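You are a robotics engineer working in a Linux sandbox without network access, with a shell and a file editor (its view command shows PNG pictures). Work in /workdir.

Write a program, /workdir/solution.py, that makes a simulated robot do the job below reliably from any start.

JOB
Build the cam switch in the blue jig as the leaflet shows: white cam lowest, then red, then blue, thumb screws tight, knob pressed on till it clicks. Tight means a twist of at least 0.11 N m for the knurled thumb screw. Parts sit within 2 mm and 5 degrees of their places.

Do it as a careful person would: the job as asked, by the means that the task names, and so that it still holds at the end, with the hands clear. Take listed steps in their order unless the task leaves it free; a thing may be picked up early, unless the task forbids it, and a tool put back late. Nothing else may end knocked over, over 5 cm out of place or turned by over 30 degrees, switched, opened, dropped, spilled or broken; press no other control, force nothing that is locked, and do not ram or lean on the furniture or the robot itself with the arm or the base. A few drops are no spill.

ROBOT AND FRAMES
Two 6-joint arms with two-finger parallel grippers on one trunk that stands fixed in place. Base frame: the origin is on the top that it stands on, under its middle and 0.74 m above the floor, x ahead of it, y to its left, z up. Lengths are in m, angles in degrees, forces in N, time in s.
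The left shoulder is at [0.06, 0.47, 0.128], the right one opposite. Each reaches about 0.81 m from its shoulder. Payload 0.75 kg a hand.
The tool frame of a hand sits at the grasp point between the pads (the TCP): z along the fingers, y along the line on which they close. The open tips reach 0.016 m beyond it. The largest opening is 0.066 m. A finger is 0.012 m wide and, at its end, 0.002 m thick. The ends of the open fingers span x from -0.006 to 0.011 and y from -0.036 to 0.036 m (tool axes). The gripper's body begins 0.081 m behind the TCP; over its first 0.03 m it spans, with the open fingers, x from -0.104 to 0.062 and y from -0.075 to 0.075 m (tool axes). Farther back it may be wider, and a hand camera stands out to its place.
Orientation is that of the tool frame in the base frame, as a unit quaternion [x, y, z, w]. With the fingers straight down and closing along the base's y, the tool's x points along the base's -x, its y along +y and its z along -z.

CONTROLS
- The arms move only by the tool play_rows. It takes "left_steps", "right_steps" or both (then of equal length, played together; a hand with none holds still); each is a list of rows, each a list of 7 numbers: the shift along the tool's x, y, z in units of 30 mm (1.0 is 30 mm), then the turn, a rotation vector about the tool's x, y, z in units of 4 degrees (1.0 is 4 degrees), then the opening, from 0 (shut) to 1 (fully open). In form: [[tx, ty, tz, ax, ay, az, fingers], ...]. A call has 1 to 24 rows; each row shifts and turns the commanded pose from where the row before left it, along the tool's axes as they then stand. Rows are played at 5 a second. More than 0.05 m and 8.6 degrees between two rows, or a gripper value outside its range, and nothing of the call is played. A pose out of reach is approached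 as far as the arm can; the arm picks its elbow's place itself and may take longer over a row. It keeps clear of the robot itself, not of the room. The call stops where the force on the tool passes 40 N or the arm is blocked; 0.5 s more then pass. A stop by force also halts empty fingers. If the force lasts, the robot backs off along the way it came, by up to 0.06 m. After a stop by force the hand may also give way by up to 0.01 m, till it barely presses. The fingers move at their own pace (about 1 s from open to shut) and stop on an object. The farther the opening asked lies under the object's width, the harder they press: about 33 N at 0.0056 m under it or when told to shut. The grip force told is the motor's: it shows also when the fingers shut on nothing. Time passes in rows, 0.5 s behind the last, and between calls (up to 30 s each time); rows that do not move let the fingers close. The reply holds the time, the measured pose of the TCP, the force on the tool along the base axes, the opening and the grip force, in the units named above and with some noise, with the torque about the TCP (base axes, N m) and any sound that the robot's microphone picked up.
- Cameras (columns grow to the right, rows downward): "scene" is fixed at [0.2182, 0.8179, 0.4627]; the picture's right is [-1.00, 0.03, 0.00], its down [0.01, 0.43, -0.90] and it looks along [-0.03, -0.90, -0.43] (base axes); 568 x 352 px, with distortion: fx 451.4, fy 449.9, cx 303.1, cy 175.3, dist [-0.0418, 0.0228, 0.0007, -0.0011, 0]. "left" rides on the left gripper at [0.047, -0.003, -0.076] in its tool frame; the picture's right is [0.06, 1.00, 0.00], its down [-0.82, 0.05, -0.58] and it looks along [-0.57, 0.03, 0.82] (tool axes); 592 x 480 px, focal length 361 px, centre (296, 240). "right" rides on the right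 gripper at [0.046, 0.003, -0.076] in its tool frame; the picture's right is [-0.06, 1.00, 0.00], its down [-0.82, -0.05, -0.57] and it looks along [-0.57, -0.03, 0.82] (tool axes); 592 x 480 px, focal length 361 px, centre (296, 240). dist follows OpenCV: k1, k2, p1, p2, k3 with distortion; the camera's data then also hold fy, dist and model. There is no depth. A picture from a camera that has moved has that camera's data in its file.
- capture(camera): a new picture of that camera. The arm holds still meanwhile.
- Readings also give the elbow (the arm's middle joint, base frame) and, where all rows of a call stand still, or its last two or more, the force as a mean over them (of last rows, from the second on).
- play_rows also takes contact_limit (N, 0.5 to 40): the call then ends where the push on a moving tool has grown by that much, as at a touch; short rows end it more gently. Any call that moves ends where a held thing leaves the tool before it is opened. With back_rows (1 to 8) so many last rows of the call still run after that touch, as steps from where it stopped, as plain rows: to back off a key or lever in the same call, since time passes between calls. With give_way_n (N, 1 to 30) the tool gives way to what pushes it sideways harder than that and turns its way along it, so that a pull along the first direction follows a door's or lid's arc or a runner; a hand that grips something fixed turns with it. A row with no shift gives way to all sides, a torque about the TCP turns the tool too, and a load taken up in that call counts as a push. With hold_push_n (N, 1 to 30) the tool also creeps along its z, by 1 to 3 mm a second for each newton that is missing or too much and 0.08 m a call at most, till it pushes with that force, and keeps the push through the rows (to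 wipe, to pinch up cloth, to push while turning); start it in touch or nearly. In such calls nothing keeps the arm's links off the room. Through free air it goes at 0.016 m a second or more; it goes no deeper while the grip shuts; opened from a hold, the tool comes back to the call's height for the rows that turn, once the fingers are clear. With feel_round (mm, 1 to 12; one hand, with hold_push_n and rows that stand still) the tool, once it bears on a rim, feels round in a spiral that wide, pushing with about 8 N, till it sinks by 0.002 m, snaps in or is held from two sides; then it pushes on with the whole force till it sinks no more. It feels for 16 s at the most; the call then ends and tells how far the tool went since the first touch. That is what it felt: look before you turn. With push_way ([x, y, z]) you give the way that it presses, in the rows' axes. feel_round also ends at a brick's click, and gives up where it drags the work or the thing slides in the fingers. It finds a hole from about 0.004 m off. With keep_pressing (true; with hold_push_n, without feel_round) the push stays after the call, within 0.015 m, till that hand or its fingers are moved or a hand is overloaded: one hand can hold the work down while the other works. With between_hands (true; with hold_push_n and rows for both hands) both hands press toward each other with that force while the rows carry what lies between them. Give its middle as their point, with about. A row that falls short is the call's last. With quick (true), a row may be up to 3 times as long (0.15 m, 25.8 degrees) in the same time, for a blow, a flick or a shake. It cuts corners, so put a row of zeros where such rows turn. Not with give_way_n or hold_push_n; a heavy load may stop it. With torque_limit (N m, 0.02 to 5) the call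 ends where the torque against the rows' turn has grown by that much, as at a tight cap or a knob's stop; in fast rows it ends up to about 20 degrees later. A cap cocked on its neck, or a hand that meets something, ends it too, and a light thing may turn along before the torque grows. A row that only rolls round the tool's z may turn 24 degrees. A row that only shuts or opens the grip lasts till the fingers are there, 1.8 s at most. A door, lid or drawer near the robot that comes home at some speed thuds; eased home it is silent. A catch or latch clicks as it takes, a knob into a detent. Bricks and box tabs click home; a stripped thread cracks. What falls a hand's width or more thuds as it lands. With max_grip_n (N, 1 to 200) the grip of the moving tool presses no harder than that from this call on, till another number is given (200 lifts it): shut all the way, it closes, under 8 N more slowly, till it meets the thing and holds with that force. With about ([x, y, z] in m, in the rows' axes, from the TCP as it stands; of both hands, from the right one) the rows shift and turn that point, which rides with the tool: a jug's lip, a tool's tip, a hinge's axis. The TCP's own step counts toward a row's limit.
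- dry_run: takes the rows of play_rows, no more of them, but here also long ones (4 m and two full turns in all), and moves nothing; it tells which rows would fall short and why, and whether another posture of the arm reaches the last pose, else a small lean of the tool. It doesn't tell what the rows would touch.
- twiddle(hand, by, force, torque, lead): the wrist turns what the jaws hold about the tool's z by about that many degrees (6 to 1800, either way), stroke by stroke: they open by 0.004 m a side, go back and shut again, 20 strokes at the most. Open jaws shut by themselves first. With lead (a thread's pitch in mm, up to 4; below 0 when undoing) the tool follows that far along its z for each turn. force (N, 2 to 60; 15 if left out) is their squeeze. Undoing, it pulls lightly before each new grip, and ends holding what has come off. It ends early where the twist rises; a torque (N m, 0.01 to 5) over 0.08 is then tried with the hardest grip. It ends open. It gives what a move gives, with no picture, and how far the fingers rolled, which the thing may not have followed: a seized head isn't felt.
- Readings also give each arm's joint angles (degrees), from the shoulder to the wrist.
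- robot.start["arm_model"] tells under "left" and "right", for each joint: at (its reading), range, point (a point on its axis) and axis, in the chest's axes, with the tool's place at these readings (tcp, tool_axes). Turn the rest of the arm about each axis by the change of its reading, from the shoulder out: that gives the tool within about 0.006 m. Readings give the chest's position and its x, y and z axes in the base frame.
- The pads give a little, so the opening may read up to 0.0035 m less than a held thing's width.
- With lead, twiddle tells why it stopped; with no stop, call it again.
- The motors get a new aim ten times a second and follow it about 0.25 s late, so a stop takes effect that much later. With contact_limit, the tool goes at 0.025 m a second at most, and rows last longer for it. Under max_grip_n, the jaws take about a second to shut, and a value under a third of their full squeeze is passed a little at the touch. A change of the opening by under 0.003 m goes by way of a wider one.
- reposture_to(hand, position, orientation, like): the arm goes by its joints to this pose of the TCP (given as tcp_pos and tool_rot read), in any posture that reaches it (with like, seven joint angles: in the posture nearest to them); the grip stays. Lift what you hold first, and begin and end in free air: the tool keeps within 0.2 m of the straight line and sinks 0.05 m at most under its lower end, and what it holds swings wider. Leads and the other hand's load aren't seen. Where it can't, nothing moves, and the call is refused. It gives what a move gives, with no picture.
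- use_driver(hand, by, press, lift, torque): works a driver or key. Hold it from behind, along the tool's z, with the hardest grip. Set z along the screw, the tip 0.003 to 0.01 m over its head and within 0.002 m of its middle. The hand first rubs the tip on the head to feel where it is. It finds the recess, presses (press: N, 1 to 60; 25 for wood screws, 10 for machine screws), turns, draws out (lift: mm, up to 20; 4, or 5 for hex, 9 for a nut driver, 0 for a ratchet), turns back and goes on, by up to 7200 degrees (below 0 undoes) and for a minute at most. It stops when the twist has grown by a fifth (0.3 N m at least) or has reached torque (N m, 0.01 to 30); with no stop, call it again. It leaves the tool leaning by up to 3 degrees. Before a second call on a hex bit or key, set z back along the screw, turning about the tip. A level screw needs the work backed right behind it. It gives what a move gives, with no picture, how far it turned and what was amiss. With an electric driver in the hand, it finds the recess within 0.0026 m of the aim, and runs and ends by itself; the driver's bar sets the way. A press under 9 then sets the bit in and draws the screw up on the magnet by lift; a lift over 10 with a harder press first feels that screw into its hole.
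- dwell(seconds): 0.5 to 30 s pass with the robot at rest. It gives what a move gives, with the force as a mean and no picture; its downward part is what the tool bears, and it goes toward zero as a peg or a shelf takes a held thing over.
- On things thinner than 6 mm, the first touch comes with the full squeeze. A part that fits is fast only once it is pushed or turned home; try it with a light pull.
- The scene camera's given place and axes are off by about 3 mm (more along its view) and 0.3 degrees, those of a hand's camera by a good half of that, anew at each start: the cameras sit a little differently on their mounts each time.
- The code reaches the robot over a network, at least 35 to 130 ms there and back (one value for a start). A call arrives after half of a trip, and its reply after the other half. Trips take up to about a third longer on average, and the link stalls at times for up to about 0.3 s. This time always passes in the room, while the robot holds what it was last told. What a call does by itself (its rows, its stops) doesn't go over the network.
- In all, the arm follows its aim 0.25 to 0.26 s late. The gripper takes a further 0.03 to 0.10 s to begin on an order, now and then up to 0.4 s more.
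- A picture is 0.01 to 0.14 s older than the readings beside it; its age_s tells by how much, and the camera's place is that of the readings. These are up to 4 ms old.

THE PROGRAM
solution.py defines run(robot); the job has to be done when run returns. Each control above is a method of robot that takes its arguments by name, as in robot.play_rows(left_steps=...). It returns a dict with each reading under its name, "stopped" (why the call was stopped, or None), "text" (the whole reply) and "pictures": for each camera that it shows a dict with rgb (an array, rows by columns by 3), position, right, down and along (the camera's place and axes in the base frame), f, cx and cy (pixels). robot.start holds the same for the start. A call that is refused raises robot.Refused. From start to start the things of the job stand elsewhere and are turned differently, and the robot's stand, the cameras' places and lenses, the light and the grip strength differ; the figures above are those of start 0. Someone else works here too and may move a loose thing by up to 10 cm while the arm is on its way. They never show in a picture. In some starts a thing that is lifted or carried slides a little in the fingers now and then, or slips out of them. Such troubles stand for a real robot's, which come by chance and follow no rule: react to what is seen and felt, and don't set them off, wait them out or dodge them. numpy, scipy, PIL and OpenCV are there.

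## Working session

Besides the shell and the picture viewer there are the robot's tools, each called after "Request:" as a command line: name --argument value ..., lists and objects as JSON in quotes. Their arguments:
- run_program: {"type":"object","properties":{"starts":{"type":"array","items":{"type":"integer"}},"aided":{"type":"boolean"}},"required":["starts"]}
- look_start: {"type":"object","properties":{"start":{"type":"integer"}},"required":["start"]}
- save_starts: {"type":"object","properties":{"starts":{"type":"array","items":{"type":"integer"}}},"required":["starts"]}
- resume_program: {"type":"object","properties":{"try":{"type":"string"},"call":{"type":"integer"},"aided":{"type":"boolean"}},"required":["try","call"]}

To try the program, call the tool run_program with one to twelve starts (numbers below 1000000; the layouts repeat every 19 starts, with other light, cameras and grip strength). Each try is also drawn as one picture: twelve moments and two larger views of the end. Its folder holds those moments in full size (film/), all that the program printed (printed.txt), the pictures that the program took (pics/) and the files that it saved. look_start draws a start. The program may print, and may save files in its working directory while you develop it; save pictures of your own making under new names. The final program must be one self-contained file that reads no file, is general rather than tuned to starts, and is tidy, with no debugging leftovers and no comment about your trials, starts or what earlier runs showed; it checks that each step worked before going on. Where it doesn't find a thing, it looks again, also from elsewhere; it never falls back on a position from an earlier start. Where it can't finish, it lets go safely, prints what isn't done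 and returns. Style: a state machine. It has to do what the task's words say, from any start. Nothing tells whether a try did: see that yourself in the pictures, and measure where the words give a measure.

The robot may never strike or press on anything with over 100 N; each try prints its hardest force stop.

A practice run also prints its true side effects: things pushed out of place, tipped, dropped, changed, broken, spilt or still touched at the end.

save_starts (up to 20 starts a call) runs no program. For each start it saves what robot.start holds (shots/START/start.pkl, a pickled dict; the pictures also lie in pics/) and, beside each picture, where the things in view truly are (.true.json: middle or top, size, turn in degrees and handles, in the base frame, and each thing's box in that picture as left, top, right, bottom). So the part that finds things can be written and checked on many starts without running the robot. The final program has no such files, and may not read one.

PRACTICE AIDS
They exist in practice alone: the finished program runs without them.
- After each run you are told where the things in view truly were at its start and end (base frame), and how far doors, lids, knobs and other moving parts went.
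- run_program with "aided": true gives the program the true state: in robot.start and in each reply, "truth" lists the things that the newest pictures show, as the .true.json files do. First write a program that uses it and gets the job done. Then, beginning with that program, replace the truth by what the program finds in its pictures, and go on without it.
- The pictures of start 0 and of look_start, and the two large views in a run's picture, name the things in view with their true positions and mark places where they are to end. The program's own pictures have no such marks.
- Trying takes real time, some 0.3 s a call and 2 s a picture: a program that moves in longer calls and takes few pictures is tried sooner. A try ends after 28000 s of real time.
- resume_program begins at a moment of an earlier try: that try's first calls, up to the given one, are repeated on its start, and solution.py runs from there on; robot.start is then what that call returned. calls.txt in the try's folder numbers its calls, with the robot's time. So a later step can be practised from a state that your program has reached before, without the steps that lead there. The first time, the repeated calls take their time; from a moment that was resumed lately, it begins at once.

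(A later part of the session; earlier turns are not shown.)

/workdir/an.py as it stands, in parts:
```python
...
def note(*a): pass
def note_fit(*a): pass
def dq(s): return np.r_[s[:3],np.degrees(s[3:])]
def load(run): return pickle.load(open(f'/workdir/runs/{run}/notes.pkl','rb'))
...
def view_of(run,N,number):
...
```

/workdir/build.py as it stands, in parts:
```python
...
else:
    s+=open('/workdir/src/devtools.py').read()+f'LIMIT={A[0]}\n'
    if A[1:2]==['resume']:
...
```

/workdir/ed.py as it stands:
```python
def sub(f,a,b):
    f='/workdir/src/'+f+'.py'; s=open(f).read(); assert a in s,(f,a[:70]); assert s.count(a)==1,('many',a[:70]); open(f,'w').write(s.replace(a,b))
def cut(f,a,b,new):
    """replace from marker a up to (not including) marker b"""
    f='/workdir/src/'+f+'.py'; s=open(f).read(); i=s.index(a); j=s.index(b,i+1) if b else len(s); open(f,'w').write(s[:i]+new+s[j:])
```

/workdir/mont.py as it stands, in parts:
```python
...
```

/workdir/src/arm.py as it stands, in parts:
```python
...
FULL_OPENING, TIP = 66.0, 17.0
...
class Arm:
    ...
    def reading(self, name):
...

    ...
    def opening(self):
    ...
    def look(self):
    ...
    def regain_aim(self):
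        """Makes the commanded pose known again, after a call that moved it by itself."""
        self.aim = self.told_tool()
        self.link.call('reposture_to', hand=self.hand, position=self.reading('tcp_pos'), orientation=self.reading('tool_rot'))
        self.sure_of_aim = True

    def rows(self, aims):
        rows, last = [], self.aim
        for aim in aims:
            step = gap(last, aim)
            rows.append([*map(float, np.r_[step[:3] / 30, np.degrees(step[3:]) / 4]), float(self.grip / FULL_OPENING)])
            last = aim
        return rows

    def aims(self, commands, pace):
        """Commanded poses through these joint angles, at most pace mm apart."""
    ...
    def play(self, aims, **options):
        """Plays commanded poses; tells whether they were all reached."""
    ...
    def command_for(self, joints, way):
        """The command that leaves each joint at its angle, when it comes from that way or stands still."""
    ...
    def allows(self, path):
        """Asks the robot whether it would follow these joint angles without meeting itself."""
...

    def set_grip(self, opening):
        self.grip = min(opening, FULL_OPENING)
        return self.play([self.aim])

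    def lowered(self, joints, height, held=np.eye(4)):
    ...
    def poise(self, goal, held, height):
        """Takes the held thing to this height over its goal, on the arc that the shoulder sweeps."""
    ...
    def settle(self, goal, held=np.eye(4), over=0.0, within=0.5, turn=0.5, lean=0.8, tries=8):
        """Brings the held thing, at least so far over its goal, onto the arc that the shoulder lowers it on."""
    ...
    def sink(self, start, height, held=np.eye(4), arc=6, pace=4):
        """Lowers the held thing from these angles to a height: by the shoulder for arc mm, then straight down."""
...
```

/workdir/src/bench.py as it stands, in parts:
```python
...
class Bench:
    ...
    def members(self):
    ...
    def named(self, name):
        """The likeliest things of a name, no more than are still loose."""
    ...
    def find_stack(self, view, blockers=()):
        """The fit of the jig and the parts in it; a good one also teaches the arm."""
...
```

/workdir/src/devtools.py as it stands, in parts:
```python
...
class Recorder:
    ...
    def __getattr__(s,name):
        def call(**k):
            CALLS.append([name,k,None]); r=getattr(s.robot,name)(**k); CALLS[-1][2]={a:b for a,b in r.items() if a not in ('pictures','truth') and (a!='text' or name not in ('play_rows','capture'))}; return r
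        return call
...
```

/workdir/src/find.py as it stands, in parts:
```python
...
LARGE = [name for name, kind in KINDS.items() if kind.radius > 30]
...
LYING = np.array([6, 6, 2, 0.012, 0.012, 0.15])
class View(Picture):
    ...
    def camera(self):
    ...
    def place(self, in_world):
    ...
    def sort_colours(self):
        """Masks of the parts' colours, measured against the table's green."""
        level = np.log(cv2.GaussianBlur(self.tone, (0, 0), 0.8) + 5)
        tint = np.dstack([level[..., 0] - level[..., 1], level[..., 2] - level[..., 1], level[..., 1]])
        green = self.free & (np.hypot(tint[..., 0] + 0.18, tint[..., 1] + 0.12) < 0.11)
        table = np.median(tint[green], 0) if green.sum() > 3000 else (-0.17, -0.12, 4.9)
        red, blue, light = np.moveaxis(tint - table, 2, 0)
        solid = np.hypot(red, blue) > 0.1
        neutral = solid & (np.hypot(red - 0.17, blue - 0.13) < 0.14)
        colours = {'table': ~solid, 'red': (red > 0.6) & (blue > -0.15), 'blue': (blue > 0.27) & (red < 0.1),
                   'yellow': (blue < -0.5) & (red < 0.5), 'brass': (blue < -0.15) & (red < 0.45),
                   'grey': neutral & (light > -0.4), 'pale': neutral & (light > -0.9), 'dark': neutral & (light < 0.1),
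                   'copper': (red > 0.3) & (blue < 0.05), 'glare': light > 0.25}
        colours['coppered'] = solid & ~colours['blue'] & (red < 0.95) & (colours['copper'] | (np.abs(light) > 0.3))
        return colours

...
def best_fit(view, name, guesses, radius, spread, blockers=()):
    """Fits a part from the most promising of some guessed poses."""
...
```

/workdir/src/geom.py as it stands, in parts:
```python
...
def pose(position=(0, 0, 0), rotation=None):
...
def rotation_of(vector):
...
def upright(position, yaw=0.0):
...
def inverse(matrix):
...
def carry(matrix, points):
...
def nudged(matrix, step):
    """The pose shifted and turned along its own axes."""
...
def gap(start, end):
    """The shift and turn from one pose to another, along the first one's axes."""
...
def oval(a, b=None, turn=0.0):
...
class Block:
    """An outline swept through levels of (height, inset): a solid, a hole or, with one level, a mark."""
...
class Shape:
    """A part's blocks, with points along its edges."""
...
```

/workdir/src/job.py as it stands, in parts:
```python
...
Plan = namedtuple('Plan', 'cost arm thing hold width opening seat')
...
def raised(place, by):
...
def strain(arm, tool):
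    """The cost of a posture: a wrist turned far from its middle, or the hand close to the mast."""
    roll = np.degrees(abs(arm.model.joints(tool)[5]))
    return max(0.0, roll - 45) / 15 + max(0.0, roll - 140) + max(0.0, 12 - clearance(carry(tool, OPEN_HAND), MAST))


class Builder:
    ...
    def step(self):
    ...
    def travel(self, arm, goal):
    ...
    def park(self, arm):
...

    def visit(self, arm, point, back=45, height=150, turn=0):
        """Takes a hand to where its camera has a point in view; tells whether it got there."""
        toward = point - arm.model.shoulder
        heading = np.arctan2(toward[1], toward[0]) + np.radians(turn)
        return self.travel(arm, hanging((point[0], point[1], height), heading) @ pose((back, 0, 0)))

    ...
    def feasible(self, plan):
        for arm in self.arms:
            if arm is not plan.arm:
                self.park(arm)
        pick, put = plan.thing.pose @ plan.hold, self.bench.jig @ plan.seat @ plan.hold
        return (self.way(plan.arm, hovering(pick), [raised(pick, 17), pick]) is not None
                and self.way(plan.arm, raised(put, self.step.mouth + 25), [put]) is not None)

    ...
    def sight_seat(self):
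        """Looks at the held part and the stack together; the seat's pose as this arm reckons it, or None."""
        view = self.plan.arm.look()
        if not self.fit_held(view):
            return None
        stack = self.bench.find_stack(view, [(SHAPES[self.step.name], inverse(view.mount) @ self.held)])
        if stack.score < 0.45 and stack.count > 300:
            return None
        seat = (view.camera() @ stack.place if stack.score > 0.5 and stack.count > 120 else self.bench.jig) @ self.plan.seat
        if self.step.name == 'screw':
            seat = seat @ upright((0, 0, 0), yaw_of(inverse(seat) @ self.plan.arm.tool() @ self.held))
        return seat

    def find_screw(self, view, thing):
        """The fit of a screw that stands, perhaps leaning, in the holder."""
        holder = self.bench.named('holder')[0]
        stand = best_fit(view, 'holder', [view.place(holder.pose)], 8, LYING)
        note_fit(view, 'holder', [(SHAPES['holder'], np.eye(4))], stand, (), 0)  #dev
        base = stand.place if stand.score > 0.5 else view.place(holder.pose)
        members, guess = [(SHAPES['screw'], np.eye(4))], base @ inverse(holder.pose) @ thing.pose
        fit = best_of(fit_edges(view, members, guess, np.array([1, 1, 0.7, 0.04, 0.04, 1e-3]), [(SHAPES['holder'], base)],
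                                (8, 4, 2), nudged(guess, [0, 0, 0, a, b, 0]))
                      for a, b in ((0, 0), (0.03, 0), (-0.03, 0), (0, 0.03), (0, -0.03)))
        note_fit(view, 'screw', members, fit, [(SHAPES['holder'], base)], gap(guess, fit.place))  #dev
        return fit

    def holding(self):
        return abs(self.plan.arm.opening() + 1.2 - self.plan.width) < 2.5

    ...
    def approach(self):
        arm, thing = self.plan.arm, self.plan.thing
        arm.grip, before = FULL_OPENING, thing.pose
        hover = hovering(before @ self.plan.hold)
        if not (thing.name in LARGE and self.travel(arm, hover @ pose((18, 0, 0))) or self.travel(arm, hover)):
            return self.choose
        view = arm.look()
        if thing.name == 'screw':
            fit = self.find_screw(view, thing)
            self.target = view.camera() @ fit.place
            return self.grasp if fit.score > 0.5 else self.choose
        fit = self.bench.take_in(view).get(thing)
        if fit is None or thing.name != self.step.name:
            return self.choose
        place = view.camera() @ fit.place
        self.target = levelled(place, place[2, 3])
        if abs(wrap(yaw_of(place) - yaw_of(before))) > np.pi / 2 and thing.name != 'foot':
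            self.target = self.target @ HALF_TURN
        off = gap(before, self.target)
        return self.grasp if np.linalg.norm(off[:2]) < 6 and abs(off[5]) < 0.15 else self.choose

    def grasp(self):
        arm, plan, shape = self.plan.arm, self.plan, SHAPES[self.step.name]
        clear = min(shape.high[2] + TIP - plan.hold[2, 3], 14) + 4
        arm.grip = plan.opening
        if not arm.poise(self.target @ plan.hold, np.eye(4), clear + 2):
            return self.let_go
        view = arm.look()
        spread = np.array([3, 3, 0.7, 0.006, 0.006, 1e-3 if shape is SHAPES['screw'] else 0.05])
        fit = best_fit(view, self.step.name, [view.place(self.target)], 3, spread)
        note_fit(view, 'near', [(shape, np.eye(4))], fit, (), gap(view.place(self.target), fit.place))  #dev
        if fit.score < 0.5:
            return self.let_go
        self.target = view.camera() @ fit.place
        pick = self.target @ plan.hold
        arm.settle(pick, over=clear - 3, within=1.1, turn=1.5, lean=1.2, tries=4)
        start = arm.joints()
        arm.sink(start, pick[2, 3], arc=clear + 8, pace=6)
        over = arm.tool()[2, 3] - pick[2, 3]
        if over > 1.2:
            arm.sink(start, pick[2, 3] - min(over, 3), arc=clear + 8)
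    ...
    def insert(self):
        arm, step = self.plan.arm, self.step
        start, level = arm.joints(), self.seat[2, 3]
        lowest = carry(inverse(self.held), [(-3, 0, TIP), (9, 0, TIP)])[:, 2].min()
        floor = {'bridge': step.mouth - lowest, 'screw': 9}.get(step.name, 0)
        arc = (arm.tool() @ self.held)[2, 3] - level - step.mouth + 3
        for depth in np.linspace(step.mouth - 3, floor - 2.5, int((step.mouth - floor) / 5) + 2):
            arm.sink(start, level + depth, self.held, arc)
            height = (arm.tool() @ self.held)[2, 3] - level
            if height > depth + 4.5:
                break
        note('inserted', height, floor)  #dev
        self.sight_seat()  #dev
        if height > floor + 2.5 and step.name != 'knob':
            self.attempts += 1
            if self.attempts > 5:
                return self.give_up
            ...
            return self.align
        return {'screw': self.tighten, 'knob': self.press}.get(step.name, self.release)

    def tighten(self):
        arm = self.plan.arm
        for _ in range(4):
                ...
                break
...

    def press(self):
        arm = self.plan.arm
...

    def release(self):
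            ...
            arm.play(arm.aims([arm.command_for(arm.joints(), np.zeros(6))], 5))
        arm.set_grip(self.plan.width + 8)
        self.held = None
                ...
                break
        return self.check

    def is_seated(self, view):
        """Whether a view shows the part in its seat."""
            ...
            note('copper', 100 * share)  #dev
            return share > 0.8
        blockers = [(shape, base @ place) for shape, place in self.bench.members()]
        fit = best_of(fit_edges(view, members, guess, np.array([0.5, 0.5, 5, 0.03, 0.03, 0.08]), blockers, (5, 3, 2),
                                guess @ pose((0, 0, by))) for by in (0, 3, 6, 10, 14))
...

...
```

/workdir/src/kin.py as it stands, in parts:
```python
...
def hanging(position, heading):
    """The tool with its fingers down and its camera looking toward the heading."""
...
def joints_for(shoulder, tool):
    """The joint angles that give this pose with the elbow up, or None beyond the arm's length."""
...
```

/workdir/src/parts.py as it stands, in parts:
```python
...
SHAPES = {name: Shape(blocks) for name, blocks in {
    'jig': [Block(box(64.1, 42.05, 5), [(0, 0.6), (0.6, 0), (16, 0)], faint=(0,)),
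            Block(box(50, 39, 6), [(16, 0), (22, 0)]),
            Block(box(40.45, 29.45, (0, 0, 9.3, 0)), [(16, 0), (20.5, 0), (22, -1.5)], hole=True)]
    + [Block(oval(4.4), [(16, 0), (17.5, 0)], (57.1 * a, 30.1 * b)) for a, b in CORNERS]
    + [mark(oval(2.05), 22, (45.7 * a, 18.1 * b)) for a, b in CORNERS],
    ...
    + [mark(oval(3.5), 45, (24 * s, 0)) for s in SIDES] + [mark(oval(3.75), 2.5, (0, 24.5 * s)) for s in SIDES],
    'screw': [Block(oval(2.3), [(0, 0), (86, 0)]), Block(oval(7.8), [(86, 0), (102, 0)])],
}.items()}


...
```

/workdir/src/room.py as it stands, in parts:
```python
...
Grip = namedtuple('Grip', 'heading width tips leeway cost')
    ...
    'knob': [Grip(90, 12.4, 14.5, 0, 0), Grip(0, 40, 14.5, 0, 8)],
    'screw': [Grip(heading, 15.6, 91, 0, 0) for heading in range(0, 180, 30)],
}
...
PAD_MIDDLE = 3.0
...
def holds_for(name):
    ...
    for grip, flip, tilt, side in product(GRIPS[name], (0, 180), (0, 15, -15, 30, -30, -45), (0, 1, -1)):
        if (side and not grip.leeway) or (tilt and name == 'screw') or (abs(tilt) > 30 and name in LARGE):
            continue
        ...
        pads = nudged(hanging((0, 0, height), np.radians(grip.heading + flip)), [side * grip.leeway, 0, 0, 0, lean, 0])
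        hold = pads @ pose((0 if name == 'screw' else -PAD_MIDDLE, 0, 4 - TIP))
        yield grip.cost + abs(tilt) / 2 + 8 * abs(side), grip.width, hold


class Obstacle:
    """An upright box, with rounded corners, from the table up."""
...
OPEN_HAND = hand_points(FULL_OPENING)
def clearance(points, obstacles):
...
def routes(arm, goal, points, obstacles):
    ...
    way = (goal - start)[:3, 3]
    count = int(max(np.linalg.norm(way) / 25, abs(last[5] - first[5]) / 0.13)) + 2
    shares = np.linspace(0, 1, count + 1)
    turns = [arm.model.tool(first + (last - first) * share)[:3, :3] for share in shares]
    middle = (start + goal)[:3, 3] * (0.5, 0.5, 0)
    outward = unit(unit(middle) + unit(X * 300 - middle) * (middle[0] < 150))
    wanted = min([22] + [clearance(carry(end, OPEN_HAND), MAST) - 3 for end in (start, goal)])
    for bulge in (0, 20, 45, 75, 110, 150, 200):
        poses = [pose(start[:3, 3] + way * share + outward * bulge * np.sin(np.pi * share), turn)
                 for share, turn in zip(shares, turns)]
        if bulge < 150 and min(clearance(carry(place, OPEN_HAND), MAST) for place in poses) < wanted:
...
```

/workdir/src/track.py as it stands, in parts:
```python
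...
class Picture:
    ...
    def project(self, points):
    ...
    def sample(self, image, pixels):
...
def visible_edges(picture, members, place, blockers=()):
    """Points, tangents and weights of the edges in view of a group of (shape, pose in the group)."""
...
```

```bash
cd /workdir && export OMP_NUM_THREADS=1 && cat > _a.py <<'E'
from an import *
out=[];ims=[]
for run in sorted(glob.glob('runs/018_*')):
    run=run[5:]; N,C=load(run)
    for i,n in enumerate(N):
        if n[3]=='copper':
            out.append((n[4],run,n[1],[m for m in N[:i] if m[3]=='fit' and m[4]=='stack'][-1],[m for m in N[:i] if m[3]=='plan'][-1][11]))
out.sort(key=lambda o:o[0]); print([round(o[0]) for o in out])
for sh,run,k,f,seat in out[:3]+out[-1:]:
    N,C=load(run); v=view_of(run,N,f[5]); g=f[7]@seat
    px=v.project(carry(g,list(product(np.linspace(-2.8,2.8,7),np.linspace(-5,5,9),[12.8])))); c=px.mean(0); s=-3.2
    M=np.array([[s,0,160-s*c[0]],[0,s,160-s*c[1]]]); im=cv2.warpAffine(v.rgb[...,::-1],M,(320,320),flags=cv2.INTER_CUBIC)
    ok=v.sample((v.colours['copper']|v.colours['glare']).astype(np.float32),px).ravel()
    for q,o in zip(px*s+M[:,2],ok): cv2.circle(im,(int(q[0]),int(q[1])),1,(0,255,0) if o>.5 else (255,0,0),-1)
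    ims.append(im)
cv2.imwrite('v/a.png',np.hstack(ims))
E
python _a.py
```

```text
[75, 84, 96, 97, 97, 98, 99, 99, 100, 100, 100, 100, 100, 100, 100, 100, 100, 100, 100, 100, 100, 100, 100, 100, 100]
```

View /workdir/v/a.png

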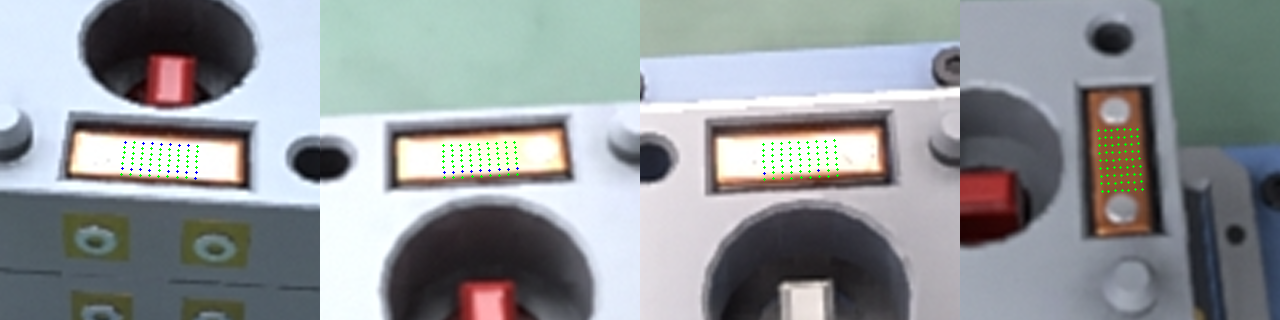

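```bash
cd /workdir && export OMP_NUM_THREADS=1 && python - <<'E'
from ed import *
sub('parts',"""    'screw': [Block(oval(2.3), [(0, 0), (86, 0)]), Block(oval(7.8), [(86, 0), (102, 0)])],
""","""    'screw': [Block(oval(2.3), [(0, 0), (86, 0)]), Block(oval(7.8), [(86, 0), (102, 0)])],
    'screw head': [Block(oval(7.8), [(86, 0), (102, 0)])],
""")
sub('find',"'glare': light > 0.25}","'glare': (light > 0.25) | ((light > 0.1) & (blue < 0))}")
sub('job',"return share > 0.8","return share > 0.7")
sub('room',"if (side and not grip.leeway) or (tilt and name == 'screw') or (abs(tilt) > 30 and name in LARGE):","if (side and not grip.leeway) or (abs(tilt) > 30 and name in LARGE):")
sub('room',"hold = pads @ pose((0 if name == 'screw' else -PAD_MIDDLE, 0, 4 - TIP))","hold = pads @ pose((-PAD_MIDDLE, 0, 4 - TIP))")
sub('room',"[Grip(heading, 15.6, 91, 0, 0) for heading in range(0, 180, 30)]","[Grip(heading, 15.6, 90, 0, 0) for heading in range(0, 180, 30)]")
cut('room',"MAST = ","OPEN_HAND",'''BODY = [Obstacle(pose((x, y, 0)), (radius, radius), top, radius) for x, y, radius, top in (
    (0, 0, 52, 50), (0, 0, 33, 100), (-12, 0, 24, 150), (-30, 0, 24, 200), (-47, 0, 24, 250), (-70, 0, 30, 400),
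    (60, 470, 70, 200), (60, -470, 70, 200))]
''')
for f in ('room','job'):
    s=open(f'src/{f}.py').read().replace('MAST','BODY'); open(f'src/{f}.py','w').write(s)
sub('room',"""    middle = (start + goal)[:3, 3] * (0.5, 0.5, 0)
""","""    spokes = [complex(*(end[:2, 3] - arm.model.shoulder[:2])) for end in (start, goal)]
    swing = (abs(spokes[0]) + (abs(spokes[1]) - abs(spokes[0])) * shares) * np.exp(
        1j * (np.angle(spokes[0]) + np.angle(spokes[1] / spokes[0]) * shares))
    track = np.c_[swing.real, swing.imag, start[2, 3] + way[2] * shares] + arm.model.shoulder * (1, 1, 0)
    middle = track[count // 2] * (1, 1, 0)
""")
sub('room',"""        poses = [pose(start[:3, 3] + way * share + outward * bulge * np.sin(np.pi * share), turn)
                 for share, turn in zip(shares, turns)]""","""        poses = [pose(point + outward * bulge * np.sin(np.pi * share), turn) for share, point, turn in zip(shares, track, turns)]""")
sub('room',"count = int(max(np.linalg.norm(way) / 25,","count = int(max(np.linalg.norm(way) / 23,")
sub('arm',"""        self.link.call('reposture_to', hand=self.hand, position=self.reading('tcp_pos'), orientation=self.reading('tool_rot'))
        self.sure_of_aim = True
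""","""        try:
            self.link.call('reposture_to', hand=self.hand, position=self.reading('tcp_pos'), orientation=self.reading('tool_rot'))
            self.sure_of_aim = True
        except self.link.robot.Refused:
            self.sure_of_aim = False
""")
sub('arm',"rows.append([*map(float, np.r_[step[:3] / 30, np.degrees(step[3:]) / 4]), float(self.grip / FULL_OPENING)])","rows.append(np.r_[step[:3] / 30, np.degrees(step[3:]) / 4, self.grip / FULL_OPENING].round(7).tolist())")
sub('arm',"""    def set_grip(self, opening):
        self.grip = min(opening, FULL_OPENING)
        return self.play([self.aim])
""","""    def set_grip(self, opening, **options):
        self.grip = min(opening, FULL_OPENING)
        return self.play([self.aim], **options)

    def roll(self, angle, pace, **options):
        \"\"\"Turns the last joint alone to an angle, by at most pace degrees a row.\"\"\"
        turn = angle - joints_for(self.model.shoulder, self.aim)[5]
        count = int(np.degrees(abs(turn)) / pace) + 1
        return self.play([nudged(self.aim, [0, 0, 0, 0, 0, turn * k / count]) for k in range(1, count + 1)], **options)

    def free_roll(self):
        \"\"\"The angles between which the last joint may turn where the hand stands.\"\"\"
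        joints, ends = self.joints(), []
        for way in (-1, 1):
            turn = 0.0
            while abs(turn) < 2.1 and abs(joints[5] + turn + 0.25 * way) < 2.85 and self.allows(
                    [joints + np.eye(6)[5] * (turn + 0.35 * way)]):
                turn += 0.25 * way
            ends.append(joints[5] + turn)
        return ends
""")
cut('job',"    def find_screw(self","    def holding",'''    def find_screw(self, view, thing):
        """The fit of a screw that stands, perhaps leaning, in the holder."""
        holder = self.bench.named('holder')[0]
        stand = best_fit(view, 'holder', [view.place(holder.pose)], 8, LYING)
        guess = (stand.place if stand.score > 0.5 else view.place(holder.pose)) @ inverse(holder.pose) @ thing.pose
        fit = best_fit(view, 'screw head', [guess], 6, np.array([3, 3, 0.3, 1e-3, 1e-3, 1e-3]))
        note_fit(view, 'screw', [(SHAPES['screw head'], np.eye(4))], fit, (), gap(guess, fit.place))  #dev
        lean = np.cross(Z, gap(guess, fit.place)[:3]) / 73
        fit.place = fit.place @ pose((0, 0, 94), rotation_of(lean)) @ pose((0, 0, -94))
        return fit

''')
sub('job',"""        spread = np.array([3, 3, 0.7, 0.006, 0.006, 1e-3 if shape is SHAPES['screw'] else 0.05])
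        fit = best_fit(view, self.step.name, [view.place(self.target)], 3, spread)
""","""        if self.step.name == 'screw':
            fit = best_fit(view, 'screw head', [view.place(self.target)], 3, np.array([3, 3, 0.5, 1e-3, 1e-3, 1e-3]))
        else:
            fit = best_fit(view, self.step.name, [view.place(self.target)], 3, np.array([3, 3, 0.7, 0.006, 0.006, 0.05]))
""")
sub('job',"return {'screw': self.tighten, 'knob': self.press}.get(step.name, self.release)","return self.press if step.name == 'knob' else self.release")
cut('job',"    def tighten(self)","    def press",'''    def reach_head(self):
        """Sets a hand's fingers, straight down, round the head of the screw that stands in its hole."""
        seat, plans = upright(self.step.seat), []
        for arm, heading in product(self.arms, np.radians(range(0, 360, 20))):
            hold = hanging((0, 0, 93 + TIP), heading)
            tool = self.bench.jig @ seat @ hold
            if all(arm.model.joints(raised(tool, by)) is not None for by in (0, 40)):
                cost = strain(arm, tool) - min(clearance(carry(tool, OPEN_HAND), BODY), 70) / 4 + 6 * (arm is not self.plan.arm)
                plans.append(Plan(cost, arm, None, hold, 15.6, 22, seat))
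        for self.plan in sorted(plans, key=lambda plan: plan.cost):
            arm, tool = self.plan.arm, self.bench.jig @ seat @ self.plan.hold
            self.make_way(arm)
            if self.way(arm, raised(tool, 32), [tool]) is not None and self.travel(arm, raised(tool, 32)):
                break
        else:
            return self.give_up
        arm.grip = self.plan.opening
        arm.poise(tool, np.eye(4), 24)
        view = arm.look()
        stack = self.bench.find_stack(view)
        tool = (view.camera() @ stack.place if stack.score > 0.5 else self.bench.jig) @ seat @ self.plan.hold
        arm.settle(tool, over=18, within=0.7, turn=3, lean=1.2)
        start = arm.joints()
        for by in (12, 5, 0):
            arm.sink(start, tool[2, 3] + by, arc=12)
        return self.tighten

    def tighten(self):
        arm = self.plan.arm
        low, high = arm.free_roll()
        centre = arm.command_for(arm.joints(), np.zeros(6))
        note('range', np.degrees(low), np.degrees(high))
        def log(what):
            r = self.link.reading
            note(what, np.degrees(arm.joints()[5]), arm.tool()[:3, 3], arm.opening(), arm.reading('gripper_force'), arm.reading('wrist_force'), arm.reading('wrist_torque'), r.get('stopped'), r.get('heard'))
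        def regrip(force):
            arm.set_grip(self.plan.width + 5)
            arm.roll(low, 23)
            arm.play(arm.aims([np.r_[centre[:5], low]], 5))
            view = arm.look()
            note('truth', [t for t in self.link.reading.get('truth', []) if 'screw' in str(t)])
            arm.set_grip(0, max_grip_n=force)
            log('shut')
        total = 0
        while total < 60:
            regrip(15)
            done = arm.roll(high, 15, torque_limit=0.06)
            log('turned')
            total += arm.joints()[5] - low
            if not done:
                break
        for _ in range(3):
            regrip(200)
            arm.roll(low + 1.2, 3, torque_limit=0.16)
            log('hard')
        if len(self.bench.built) == 17:
            regrip(200)
            for k in range(1, 10):
                arm.roll(low + 0.1 * k, 3)
                log('over')
        arm.sure_of_aim = False
        self.tight = True
        return self.release

''')
sub('job',"""        for arm in self.arms:
            if arm is not plan.arm:
                self.park(arm)
        pick, put""","""        self.make_way(plan.arm)
        pick, put""")
sub('job',"""    def visit(self""","""    def make_way(self, arm):
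        for other in self.arms:
            if other is not arm:
                self.park(other)

    def visit(self""")
sub('job',"""                break
        return self.check
""","""                break
        return self.reach_head if self.step.name == 'screw' and self.plan.thing else self.check
""")
sub('job',"arm.set_grip(self.plan.width + 8)","arm.set_grip(self.plan.width + (8 if self.plan.thing else 5))")
sub('job',"np.array([0.5, 0.5, 5, 0.03, 0.03, 0.08])","np.array([0.5, 0.5, 5, lean, lean, 0.08])")
sub('job',"""        blockers = [(shape, base @ place) for shape, place in self.bench.members()]
""","""        blockers, lean = [(shape, base @ place) for shape, place in self.bench.members()], 0.002 if name == 'screw' else 0.03
""")
sub('devtools',"if a not in ('pictures','truth')","if a not in ('pictures',)")
E
python build.py 99 resume 018_start5 16; cat > _a.py <<'E'
from an import *
run='018_start5'; N,C=load(run)
for k in (605,614,670):
    v=view_of(run,N,k); f=[n for n in N if n[3]=='fit' and n[5]==k and n[4]=='holder'][0]
    for s in (24,-24):
        g=f[7]@pose((s,0,3)); fit=best_fit(v,'screw head',[g],6,np.array([3,3,.3,1e-3,1e-3,1e-3])); print(k,round(fit.score,2),fit.count,dq(gap(g,fit.place)))
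E
python _a.py
```

```text
resume at call 598 capture
1717 lines
605 0.8 56.33333333333333 [-0.7 -2.3 -0.1  0.  -0.  -0. ]
605 0.44 55.33333333333333 [-1.8 -3.4 -0.   0.  -0.  -0. ]
614 0.75 56.33333333333333 [-0.7 -2.4 -0.1  0.  -0.   0. ]
614 0.46 55.33333333333333 [-1.5 -2.6 -0.1  0.  -0.  -0. ]
670 0.47 56.33333333333333 [-0.5 -2.4 -0.1  0.  -0.  -0. ]
670 0.05 17.787878787878785 [ 3.  -3.9  0.   0.   0.  -0. ]
```

```bash
cd /workdir && export OMP_NUM_THREADS=1 && cat >> an.py <<'E'
def crop(v,members,place,out=260,w=None,text='',blockers=()):
    p,_,_=visible_edges(v,members,place,blockers); px=v.project(carry(place,p))
    c=(px.min(0)+px.max(0))/2 if len(p) else v.project(place[:3,3]); ww=w or (px.max(0)-px.min(0)).max()+50; s=-out/ww
    M=np.array([[s,0,out/2-s*c[0]],[0,s,out/2-s*c[1]]]); im=cv2.warpAffine(v.rgb[...,::-1],M,(out,out),flags=cv2.INTER_CUBIC)
    for q in px*s+M[:,2]: cv2.circle(im,(int(q[0]*16),int(q[1]*16)),14,(255,0,255),-1,cv2.LINE_AA,4)
    cv2.putText(im,text,(3,14),0,.45,(0,0,255),1,cv2.LINE_AA); return im
def sheet(ims,cols,f='v/a.png'):
    ims=list(ims)+[0*ims[0]]*(-len(ims)%cols); cv2.imwrite(f,np.vstack([np.hstack(ims[i:i+cols]) for i in range(0,len(ims),cols)]))
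E
cat > _a.py <<'E'
from an import *
ims=[]
for run,k,s in (('018_start5',605,24),('018_start5',605,-24),('018_start5',670,24),('018_start3',595,24),('018_start3',595,-24)):
    N,C=load(run); v=view_of(run,N,k); f=[n for n in N if n[3]=='fit' and n[5]==k and n[4]=='holder'][0]
    g=f[7]@pose((s,0,3)); fit=best_fit(v,'screw head',[g],6,np.array([3,3,.3,1e-3,1e-3,1e-3])); ims.append(crop(v,[(SHAPES['screw head'],I)],fit.place,text=f'{fit.score:.2f} {dq(gap(g,fit.place))[:2]}'))
sheet(ims,5)
E
python _a.py
```

```text
(no output)
```

View /workdir/v/a.png

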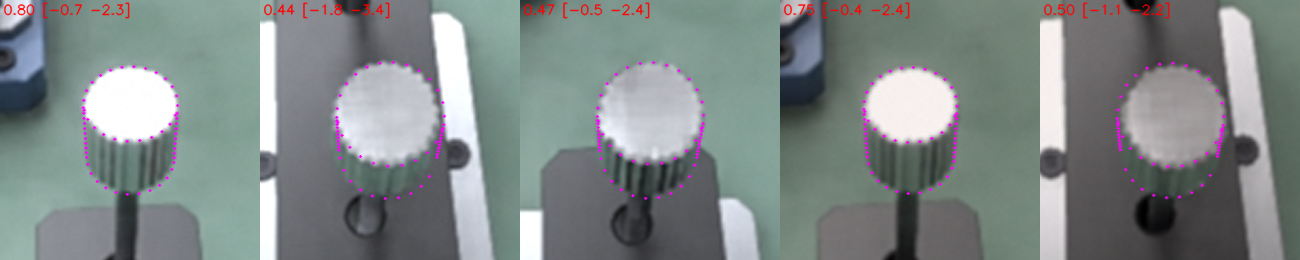

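```bash
cd /workdir && export OMP_NUM_THREADS=1 && cat > _a.py <<'E'
from an import *
D=[]
for run,k,s in (('018_start5',605,24),('018_start5',605,-24),('018_start5',670,24),('018_start3',595,24),('018_start3',595,-24)):
    N,C=load(run); v=view_of(run,N,k); f=[n for n in N if n[3]=='fit' and n[5]==k and n[4]=='holder'][0]; D.append((v,f[7]@pose((s,0,3))))
for r in (7.2,7.4,7.6,7.8):
  for lo,hi in ((86,102),(86,101),(87,102)):
    SHAPES['screw head']=Shape([Block(oval(r),[(lo,0),(hi,0)])])
    print(r,lo,hi,[round(best_fit(v,'screw head',[g],6,np.array([3,3,.3,1e-3,1e-3,1e-3])).score,2) for v,g in D])
E
python _a.py
```

```text
7.2 86 102 [0.54, 0.57, 0.62, 0.61, 0.62]
7.2 86 101 [0.55, 0.53, 0.58, 0.55, 0.57]
7.2 87 102 [0.58, 0.56, 0.63, 0.6, 0.6]
7.4 86 102 [0.7, 0.57, 0.66, 0.77, 0.65]
7.4 86 101 [0.66, 0.58, 0.69, 0.71, 0.64]
7.4 87 102 [0.72, 0.57, 0.7, 0.76, 0.65]
7.6 86 102 [0.81, 0.5, 0.6, 0.82, 0.6]
7.6 86 101 [0.83, 0.55, 0.68, 0.83, 0.62]
7.6 87 102 [0.86, 0.54, 0.65, 0.84, 0.6]
7.8 86 102 [0.8, 0.44, 0.47, 0.75, 0.5]
7.8 86 101 [0.89, 0.46, 0.58, 0.83, 0.53]
7.8 87 102 [0.88, 0.45, 0.54, 0.8, 0.49]
```

```bash
cd /workdir && export OMP_NUM_THREADS=1 && python - <<'E'
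from ed import *
sub('parts',"'screw head': [Block(oval(7.8), [(86, 0), (102, 0)])]","'screw head': [Block(oval(7.5), [(86.4, 0), (101.6, 0)])]")
sub('parts',"Block(oval(7.8), [(86, 0), (102, 0)])],","Block(oval(7.6), [(86, 0), (101.8, 0)])],")
sub('job',"return self.grasp if fit.score > 0.5 else self.choose","return self.grasp if fit.score > 0.4 else self.choose")
sub('job',"""        if fit.score < 0.5:
            return self.let_go""","""        if fit.score < 0.4:
            return self.let_go""")
E
python build.py 99 resume 018_start5 16
```

```text
resume at call 598 capture
1717 lines
```

Request:
resume_program --try "018_start5" --call 598 --aided true

```text
start 5: the program ran to its end; ended at 1468 s after 432 calls; force stops 0; side effects: none; picture: runs/019_start5/film.png
truly, at the start (base frame, m): switch foot middle [0.116, 0.0, 0.014], turned -94.0 degrees; contact deck middle [0.062, 0.118, 0.012], turned -87.0 degrees; white cam middle [0.061, -0.071, 0.013], turned -82.0 degrees; contact bridge middle [0.056, -0.138, 0.007], turned -49.0 degrees; contact bridge middle [0.189, -0.114, 0.007], turned -70.0 degrees; contact deck middle [0.156, 0.223, 0.012], turned -97.0 degrees; red cam middle [0.01, -0.101, 0.013], turned -125.0 degrees; contact bridge middle [0.149, -0.179, 0.007], turned -105.0 degrees; contact bridge middle [0.134, -0.096, 0.007], turned -88.0 degrees; contact deck middle [0.215, 0.067, 0.012], turned -90.0 degrees; blue cam middle [-0.012, -0.198, 0.013], turned 12.0 degrees; contact bridge middle [0.081, -0.199, 0.007], turned -81.0 degrees; contact bridge middle [0.178, -0.217, 0.007], turned -75.0 degrees; detent housing middle [0.061, 0.276, 0.01], turned -117.0 degrees; star wheel middle [0.064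, -0.315, 0.02], turned -101.0 degrees; front plate middle [0.263, 0.286, 0.007], turned -123.0 degrees
truly, at the end (base frame, m): switch foot middle [0.19, -0.03, 0.03], turned -90.0 degrees; contact deck middle [0.19, -0.03, 0.081], turned -92.0 degrees; contact deck middle [0.19, -0.03, 0.045], turned -91.0 degrees; contact deck middle [0.19, -0.03, 0.063], turned -91.0 degrees; detent housing middle [0.19, -0.029, 0.097], turned -92.0 degrees; star wheel middle [0.191, -0.029, 0.11], turned -90.0 degrees; front plate middle [0.19, -0.03, 0.109], turned -92.0 degrees; dial ring middle [0.19, -0.03, 0.115], turned -91.0 degrees; knurled thumb screw middle [0.169, -0.009, 0.076], turned 160.0 degrees; knurled thumb screw middle [0.211, -0.05, 0.076], turned 104.0 degrees; bar knob middle [0.191, -0.029, 0.134], turned -90.0 degrees
['finish', 20]
```

```bash
cd /workdir && export OMP_NUM_THREADS=1; cat > _a.py <<'E'
from an import *
N,C=load(sys.argv[1])
for n in N:
    if n[3]=='range': print('range',n[4:])
    if n[3]=='truth': print('   T',[(t.get('middle'),t.get('turn',t.get('turned'))) for t in n[4]] if '-t' not in sys.argv else n[4])
    if n[3] in('turned','hard','over'): print(n[1],n[3],f'{n[4]:.0f}',n[5],f'{n[6]:.1f}',n[7],n[8],n[9][2],(n[10] or '')[:70],n[11],end='' if n[3]!='over' else '\n')
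E
python _a.py 019_start5 -t | sed -n 2p | cut -c1-400; python _a.py 019_start5 | cut -c1-220
```

```text
   T []
range (np.float64(-87.76984334290239), np.float64(155.73721958769747))
   T []
16 turned 155 [208.5 -53.  132.6] 14.8 15.7 [2.5, 6.9, 0.7] 0.06  None   T []
16 turned 155 [208.4 -53.3 133.1] 14.6 15.5 [0.2, -1.0, -0.9] 0.01  None   T []
16 turned 155 [208.  -53.  133.5] 15.0 16.0 [-0.9, -3.6, 0.6] 0.06  None   T []
16 turned 155 [208.3 -53.3 133.8] 14.7 15.7 [1.8, 9.2, 3.4] -0.03  None   T []
16 turned 155 [208.1 -53.2 133.9] 14.9 12.3 [-0.3, -3.5, 0.0] 0.02  None   T []
16 turned 155 [208.3 -53.4 134.9] 14.6 15.7 [0.8, 1.9, -1.1] 0.02  None   T []
16 turned 155 [208.2 -53.  134.8] 14.6 12.3 [1.6, 5.5, 1.4] 0.0  None   T []
16 turned 155 [208.3 -52.8 135.1] 14.8 16.0 [1.1, 3.0, 1.9] 0.02  None   T []
16 turned 154 [208.1 -53.1 134.3] 14.7 16.1 [1.1, -0.4, 0.2] 0.06  None   T []
16 turned -35 [208.  -52.8 135. ] 14.9 15.3 [-0.4, -2.8, -0.2] -0.04 stopped in row 5 (right hand): the torque grew by the amount asked; th None   T []
16 hard -27 [207.5 -52.7 136.4] 14.4 33.0 [-0.9, -1.0, -0.7] -0.04 stopped in row 23 (right hand): the torque grew by the amount asked; t None   T []
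16 hard -20 [208.3 -52.5 137.3] 14.2 32.4 [0.3, 2.1, -1.1] 0.07  None   T []
16 hard -62 [208.8 -52.8 139.1] 14.2 33.5 [-0.4, -2.3, -0.6] 0.01 stopped in row 11 (right hand): the torque grew by the amount asked; t Nonerange (np.float64(-101.50869824515735), np.float64(156.3223095637131))
   T []
17 turned 156 [167.4 -10.7 131.1] 14.5 12.9 [0.4, 1.1, -0.1] -0.02  None   T []
17 turned 156 [166.9 -10.4 131.8] 14.9 12.8 [0.4, 0.4, 0.6] 0.02  None   T []
17 turned 156 [167.4 -10.1 132.4] 14.7 12.7 [-0.5, -3.2, -1.1] 0.08  None   T []
17 turned 156 [167.4 -10.5 132.3] 15.0 13.2 [1.0, -0.7, 0.2] 0.05  None   T []
17 turned 156 [167.6 -11.2 132.8] 14.7 13.1 [-0.5, -2.3, -0.4] -0.02  None   T []
17 turned 155 [167.4 -10.6 132.2] 14.9 12.8 [0.5, 4.8, 0.1] 0.02  None   T []
17 turned 155 [167.5 -10.8 132.3] 14.8 12.7 [1.0, 4.0, -0.1] 0.03  None   T []
17 turned 155 [167.5 -10.4 133.1] 14.5 16.0 [1.4, 5.8, 3.0] 0.04  None   T []
17 turned -8 [167.5 -10.1 133.2] 14.6 16.3 [-1.7, -4.6, -0.5] -0.03 stopped in row 8 (right hand): the torque grew by the amount asked; th None   T []
17 hard -35 [168.  -11.1 134. ] 14.2 33.0 [0.0, 2.0, 0.5] 0.19  None   T []
17 hard -65 [169.  -11.3 136.5] 14.6 33.3 [-0.5, -5.7, 0.4] -0.1 stopped in row 14 (right hand): the torque grew by the amount asked; t None   T []
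17 hard -63 [169.3 -11.5 137. ] 14.3 33.5 [-0.5, -3.3, -0.1] 0.03 stopped in row 15 (right hand): the torque grew by the amount asked; t None   T []
17 over -97 [169.   -9.7 138.3] 14.3 33.1 [1.9, 5.8, -0.4] 0.19  None
17 over -92 [169.6 -10.1 138.2] 14.3 32.7 [0.4, -3.0, 0.5] 0.24  None
17 over -86 [170.1 -10.1 138.2] 14.4 33.0 [1.8, 0.0, -0.4] 0.18  None
17 over -79 [170.7 -10.4 138.2] 14.1 32.6 [1.1, 2.6, 0.2] 0.08  None
17 over -74 [171.1 -10.6 138.3] 14.1 33.2 [2.7, 9.2, 0.4] 0.13  None
17 over -67 [175.5 -11.  138.4] 0.0 24.0 [2.8, 7.1, 3.5] -0.04 stopped in row 2 (right hand): the held thing left the tool; the comma None
17 over -62 [176.8 -11.3 138.2] 0.0 23.8 [0.5, -3.3, -0.6] 0.05  None
17 over -56 [177.1 -11.4 138.2] 0.0 24.7 [1.9, 0.0, 1.1] 0.02  None
17 over -50 [177.2 -11.6 138.2] 0.0 24.0 [1.7, -2.8, -1.1] 0.04  None
```

```bash
cd /workdir && export OMP_NUM_THREADS=1 && cat > _a.py <<'E'
from an import *
N,C=load(sys.argv[1]); first=True
for i,c in enumerate(C):
    if c[0]=='capture':
        T=c[2].get('truth'); T=T if isinstance(T,list) else [x for v in T.values() for x in (v if isinstance(v,list) else [v])]
        S=[t for t in T if 'screw' in str(t)]
        if first: print(str(c[2].get('truth'))[:300]); print(S[:1]); first=False
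        st=[n for n in N if n[2]<=i][-1]
        if st[0] in('tighten','check'): print(i,st[1],[(np.round(np.array(t['middle'])*1000,1).tolist(),[v for k,v in t.items() if 'turn' in k or 'yaw' in k]) for t in T if isinstance(t,dict) and ('screw' in t.get('name','') or 'plate' in t.get('name',''))])
E
python _a.py 019_start5 | cut -c1-420 | head -40
```

```text
[{'name': 'switch foot', 'centre': [0.19, -0.03, 0.03], 'size': [0.08, 0.058, 0.028], 'yaw': -90.0, 'tilt': 0, 'foot_top_z': [0.016, 0.044]}, {'name': 'contact deck', 'centre': [0.191, -0.029, 0.081], 'size': [0.058, 0.058, 0.023], 'yaw': -90.0, 'tilt': 0, 'foot_top_z': [0.07, 0.093]}, {'name': 'whi
[]Traceback (most recent call last):
  File "/workdir/_a.py", line 9, in <module>
    if st[0] in('tighten','check'): print(i,st[1],[(np.round(np.array(t['middle'])*1000,1).tolist(),[v for k,v in t.items() if 'turn' in k or 'yaw' in k]) for t in T if isinstance(t,dict) and ('screw' in t.get('name','') or 'plate' in t.get('name',''))])
                                                                      ~^^^^^^^^^^
KeyError: 'middle'
```

```bash
cd /workdir && export OMP_NUM_THREADS=1 && sed -i "s/t\['middle'\]/t['centre']/; s/if first: print.*/pass/" _a.py && python _a.py 019_start5 | cut -c1-200 | head -36; python an.py 019_start5 16-19 | grep -v tighten | cut -c1-330
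```

```text
73 16 [([191.0, -30.0, 109.0], [-92.0])]
79 16 [([190.0, -30.0, 109.0], [-93.0])]
85 16 [([190.0, -30.0, 109.0], [-92.0])]
91 16 [([190.0, -30.0, 109.0], [-93.0])]
97 16 [([190.0, -30.0, 109.0], [-93.0])]
103 16 [([190.0, -30.0, 109.0], [-93.0])]
109 16 [([190.0, -30.0, 109.0], [-93.0])]
115 16 [([190.0, -30.0, 109.0], [-93.0])]
121 16 [([190.0, -30.0, 109.0], [-93.0])]
127 16 [([191.0, -30.0, 109.0], [-93.0])]
133 16 [([191.0, -30.0, 110.0], [-92.0])]
139 16 [([191.0, -29.0, 110.0], [-91.0])]
145 16 [([192.0, -29.0, 110.0], [-90.0])]
152 16 [([192.0, -30.0, 110.0], [-90.0])]
255 17 [([190.0, -31.0, 110.0], [-90.0])]
261 17 [([190.0, -31.0, 110.0], [-90.0])]
267 17 [([190.0, -31.0, 110.0], [-90.0])]
273 17 [([190.0, -31.0, 110.0], [-91.0])]
279 17 [([190.0, -31.0, 110.0], [-91.0])]
285 17 [([190.0, -31.0, 109.0], [-91.0])]
291 17 [([189.0, -31.0, 109.0], [-91.0])]
297 17 [([190.0, -31.0, 109.0], [-91.0])]
303 17 [([190.0, -30.0, 109.0], [-92.0])]
309 17 [([190.0, -30.0, 109.0], [-92.0])]
315 17 [([190.0, -30.0, 109.0], [-93.0])]
321 17 [([190.0, -30.0, 109.0], [-92.0])]
327 17 [([190.0, -30.0, 109.0], [-93.0])]
342 17 [([190.0, -30.0, 109.0], [-92.0])]
394 18 [([190.0, -30.0, 109.0], [-92.0])]
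427 19 [([190.0, -30.0, 109.0], [-92.0])]

[16 choose t848 c0] cost 7.9 right screw at [ 247. -221.] tilt 0 w15.6 o27.6
[16 approach t864 c4] #7screw 0.70/53[-0.6 -2.8  0.   0.  -0.  -0. ]
[16 grasp t868 c7] s0.9@20 sink110.9>109.4F-0 grip 14.7 33.3 [ 1.3  1.3  1.4  0.  -0.3 -0.1] #13held 0.68/120[ 0.8  0.3 -0.4  0.2 -0.1 -0. ]
[16 bring t876 c13] #16held 0.82/118[-0.1  0.1 -0.   0.   0.  -0. ] #16stack 0.65/1292
[16 align t883 c17] #18held 0.85/120[ 0.1  0.1 -0.1  0.1 -0.1 -0. ] #18stack 0.66/1286 s1.5@7 s1.5@7 s0.6 s0.2 #21held 0.87/120[ 0.1  0.1 -0.   0.1 -0.1 -0. ] #21stack 0.67/1314 s0.4@7
[16 insert t886 c21] sink108.9>107.4F0 sink104.1>101.4F4 sink99.3>95.7F4 sink94.5>91.1F3 sink89.7>85.2F3 sink85.0>80.6F3 sink80.2>75.5F4 sink75.4>71.0F3 sink70.6>66.5F3 sink65.8>63.1F4 sink61.1>58.2F4 sink56.3>53.3F4 sink51.5>49.6F3 sink46.7>44.7F5 sink41.9>40.4F4 sink37.2>35.1F5 sink32.4>29.6F5 inserted 3.8 9 doubt 0.3 0.6 [25.
[16 release t906 c39]
[16 reach_head t913 c44] #49stack 0.56/1130 s1.3@21 s0.6 sink147.6>147.8F5 sink140.6>140.0F4 sink135.6>135.1F4
[16 release t1081 c148]
[16 check t1086 c152] #153stack 0.57/2549 #153placed 0.66/56[ 0.3 -0.6  0.4  0.   0.  -0.1]
[17 choose t1086 c153] cost 8.9 right screw at [ 248. -173.] tilt 0 w15.6 o27.6
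[17 approach t1094 c156] #159screw 0.62/54[-0.5 -2.4 -0.1  0.  -0.  -0. ]
[17 grasp t1097 c159] s0.6@17 sink109.6>109.3F2 grip 14.8 32.8 [ 1.2  0.9  0.3  0.3 -0.1  0.1] #165held 0.81/120[ 1.4 -0.1 -0.4  0.1 -0.  -0.1]
[17 bring t1104 c165] #168held 0.81/120[-0.1 -0.1  0.1 -0.2 -0.  -0. ] #168stack 0.61/1703
[17 align t1112 c169] #170held 0.82/119[ 0.2 -0.1  0.  -0.1 -0.2 -0. ] #170stack 0.60/1798 s1.5@7 s1.5@7 s0.7 s1.3 s1.3 s1.2 s1.1 s1.1 s1.2 s1.1 #179held 0.84/119[-0.1 -0.1  0.  -0.1  0.  -0. ] #179stack 0.59/1725 s1.2@7 s1.2@7 s1.1 s1.1 s1.1 s1.0 s1.0 s0.9 s0.9 s0.8 #188held 0.84/119[-0.1 -0.1  0.  -0.1 -0.  -0. ] #188stack 0.5
[17 insert t1137 c197] sink108.1>106.0F-3 sink103.3>98.6F4 sink98.5>96.3F4 sink93.7>89.8F4 sink89.0>83.8F3 sink84.2>78.3F3 sink79.4>73.1F4 sink74.6>68.2F3 sink69.8>64.5F3 sink65.1>60.1F3 sink60.3>55.5F3 sink55.5>50.2F3 sink50.7>45.7F3 sink45.9>41.1F4 sink41.2>38.6F3 sink36.4>34.0F3 sink31.6>29.2F4 inserted 4.1 9 doubt 0.3 0.5 [1
[17 release t1157 c215]
[17 reach_head t1165 c220] #225stack 0.43/1443 s0.9@23 s1.0 s0.8 s0.8 s0.8 s0.8 s0.7 sink147.0>144.1F-2 sink140.0>139.4F4 sink135.0>133.6F4
[17 release t1344 c338]
[17 check t1350 c342] #343stack 0.58/1913 #343placed 0.82/56[ 0.1 -0.4 -0.   0.   0.   0.4]
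[18 choose t1350 c343] cost 50.1 right dial ring at [ 148. -358.] tilt 15 w41 o53
[18 approach t1354 c361]
[18 grasp t1363 c364] s0.7@13 sink18.6>18.6F2 grip 39.6 33.2 [0.  0.9 0.  0.6 0.5 0.5] #370held 0.89/151[ 0.5  0.   0.4  0.2 -0.4  0.5]
[18 bring t1375 c370] #373held 0.82/151[ 0.  -0.  -0.3  0.   0.1  0. ] #373stack 0.73/619
[18 align t1383 c374] #375held 0.85/151[ 0.  -0.1 -0.3  0.   0.1 -0. ] #375stack 0.71/646 s0.8@5 s0.8@5 s0.4 #377held 0.86/151[-0.  -0.1 -0.3  0.   0.2 -0. ] #377stack 0.72/655 s0.7@5 s0.7@5 s0.5 s0.9 s0.8 s1.2 s0.3 #383held 0.84/151[ 0.  -0.  -0.3  0.   0.1 -0. ] #383stack 0.71/649 s0.5@6
[18 insert t1391 c383] sink126.9>124.9F0 sink122.2>120.3F4 sink117.5>115.8F4 sink112.8>111.6F6 sink108.1>110.9F14 inserted 0.2 0 #389held 0.75/151[-0.1 -0.  -0.1  0.   0.2 -0.1] #389stack 0.63/708
[18 release t1398 c389]
[18 check t1406 c394] #395stack 0.65/1488 #395placed 0.91/170[ 0.1 -0.4 -0.8  0.1  1.  -0.2]
[19 choose t1406 c395] cost 9.6 right knob at [ 227. -346.] tilt 0 w12.4 o24.4
[19 approach t1406 c397]
[19 choose t1413 c400] cost 9.7 right knob at [ 225. -340.] tilt 0 w12.4 o24.4
[19 approach t1413 c402]
[19 grasp t1421 c405] s0.6@19 sink31.6>31.7F2 grip 10.8 33.2 [-0.9  0.5 -0.1  0.1  0.3 -0.1] #411held 0.75/190[-0.1 -1.5  1.  -0.7  0.2 -0.1]
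[19 bring t1432 c411] #414held 0.76/190[-0.  -0.1 -0.  -0.1 -0.  -0.1] #414stack 0.60/1552
[19 align t1441 c415] #416held 0.76/191[-0.  -0.1 -0.  -0.1  0.  -0. ] #416stack 0.59/1448 s1.1@6 s1.1@6 s0.4 #418held 0.77/191[-0.  -0.1 -0.  -0.1  0.  -0. ] #418stack 0.58/1408 s0.6@6
[19 insert t1443 c418] sink126.5>127.3F1 sink123.3>126.5F15 sink120.2>126.2F16 inserted 6.7 0 #422held 0.77/191[-0.   0.   0.1 -0.   0.   0. ] #422stack 0.57/1366
[19 press t1448 c422] press {'stopped': None, 'time': 1453.2, "right joints allow a turn about the tool's z of": [100.0, -240.0], 'heard': 'snap', 'truth': [{'name': 'switch foot', 'centre': [0.19, -0.029, 0.03], 'size': [0.08, 0.058, 0.028], 'yaw': -90.0, 'tilt': 0, 'foot_top_z': [0.016, 0.044]}, {'name': 'contact deck', 'centr
[19 release t1453 c423]
[19 check t1459 c427] #428stack 0.63/2075 #428placed 0.70/275[ 0.4 -0.7  0.2 -0.1 -0.1 -0.1]
```

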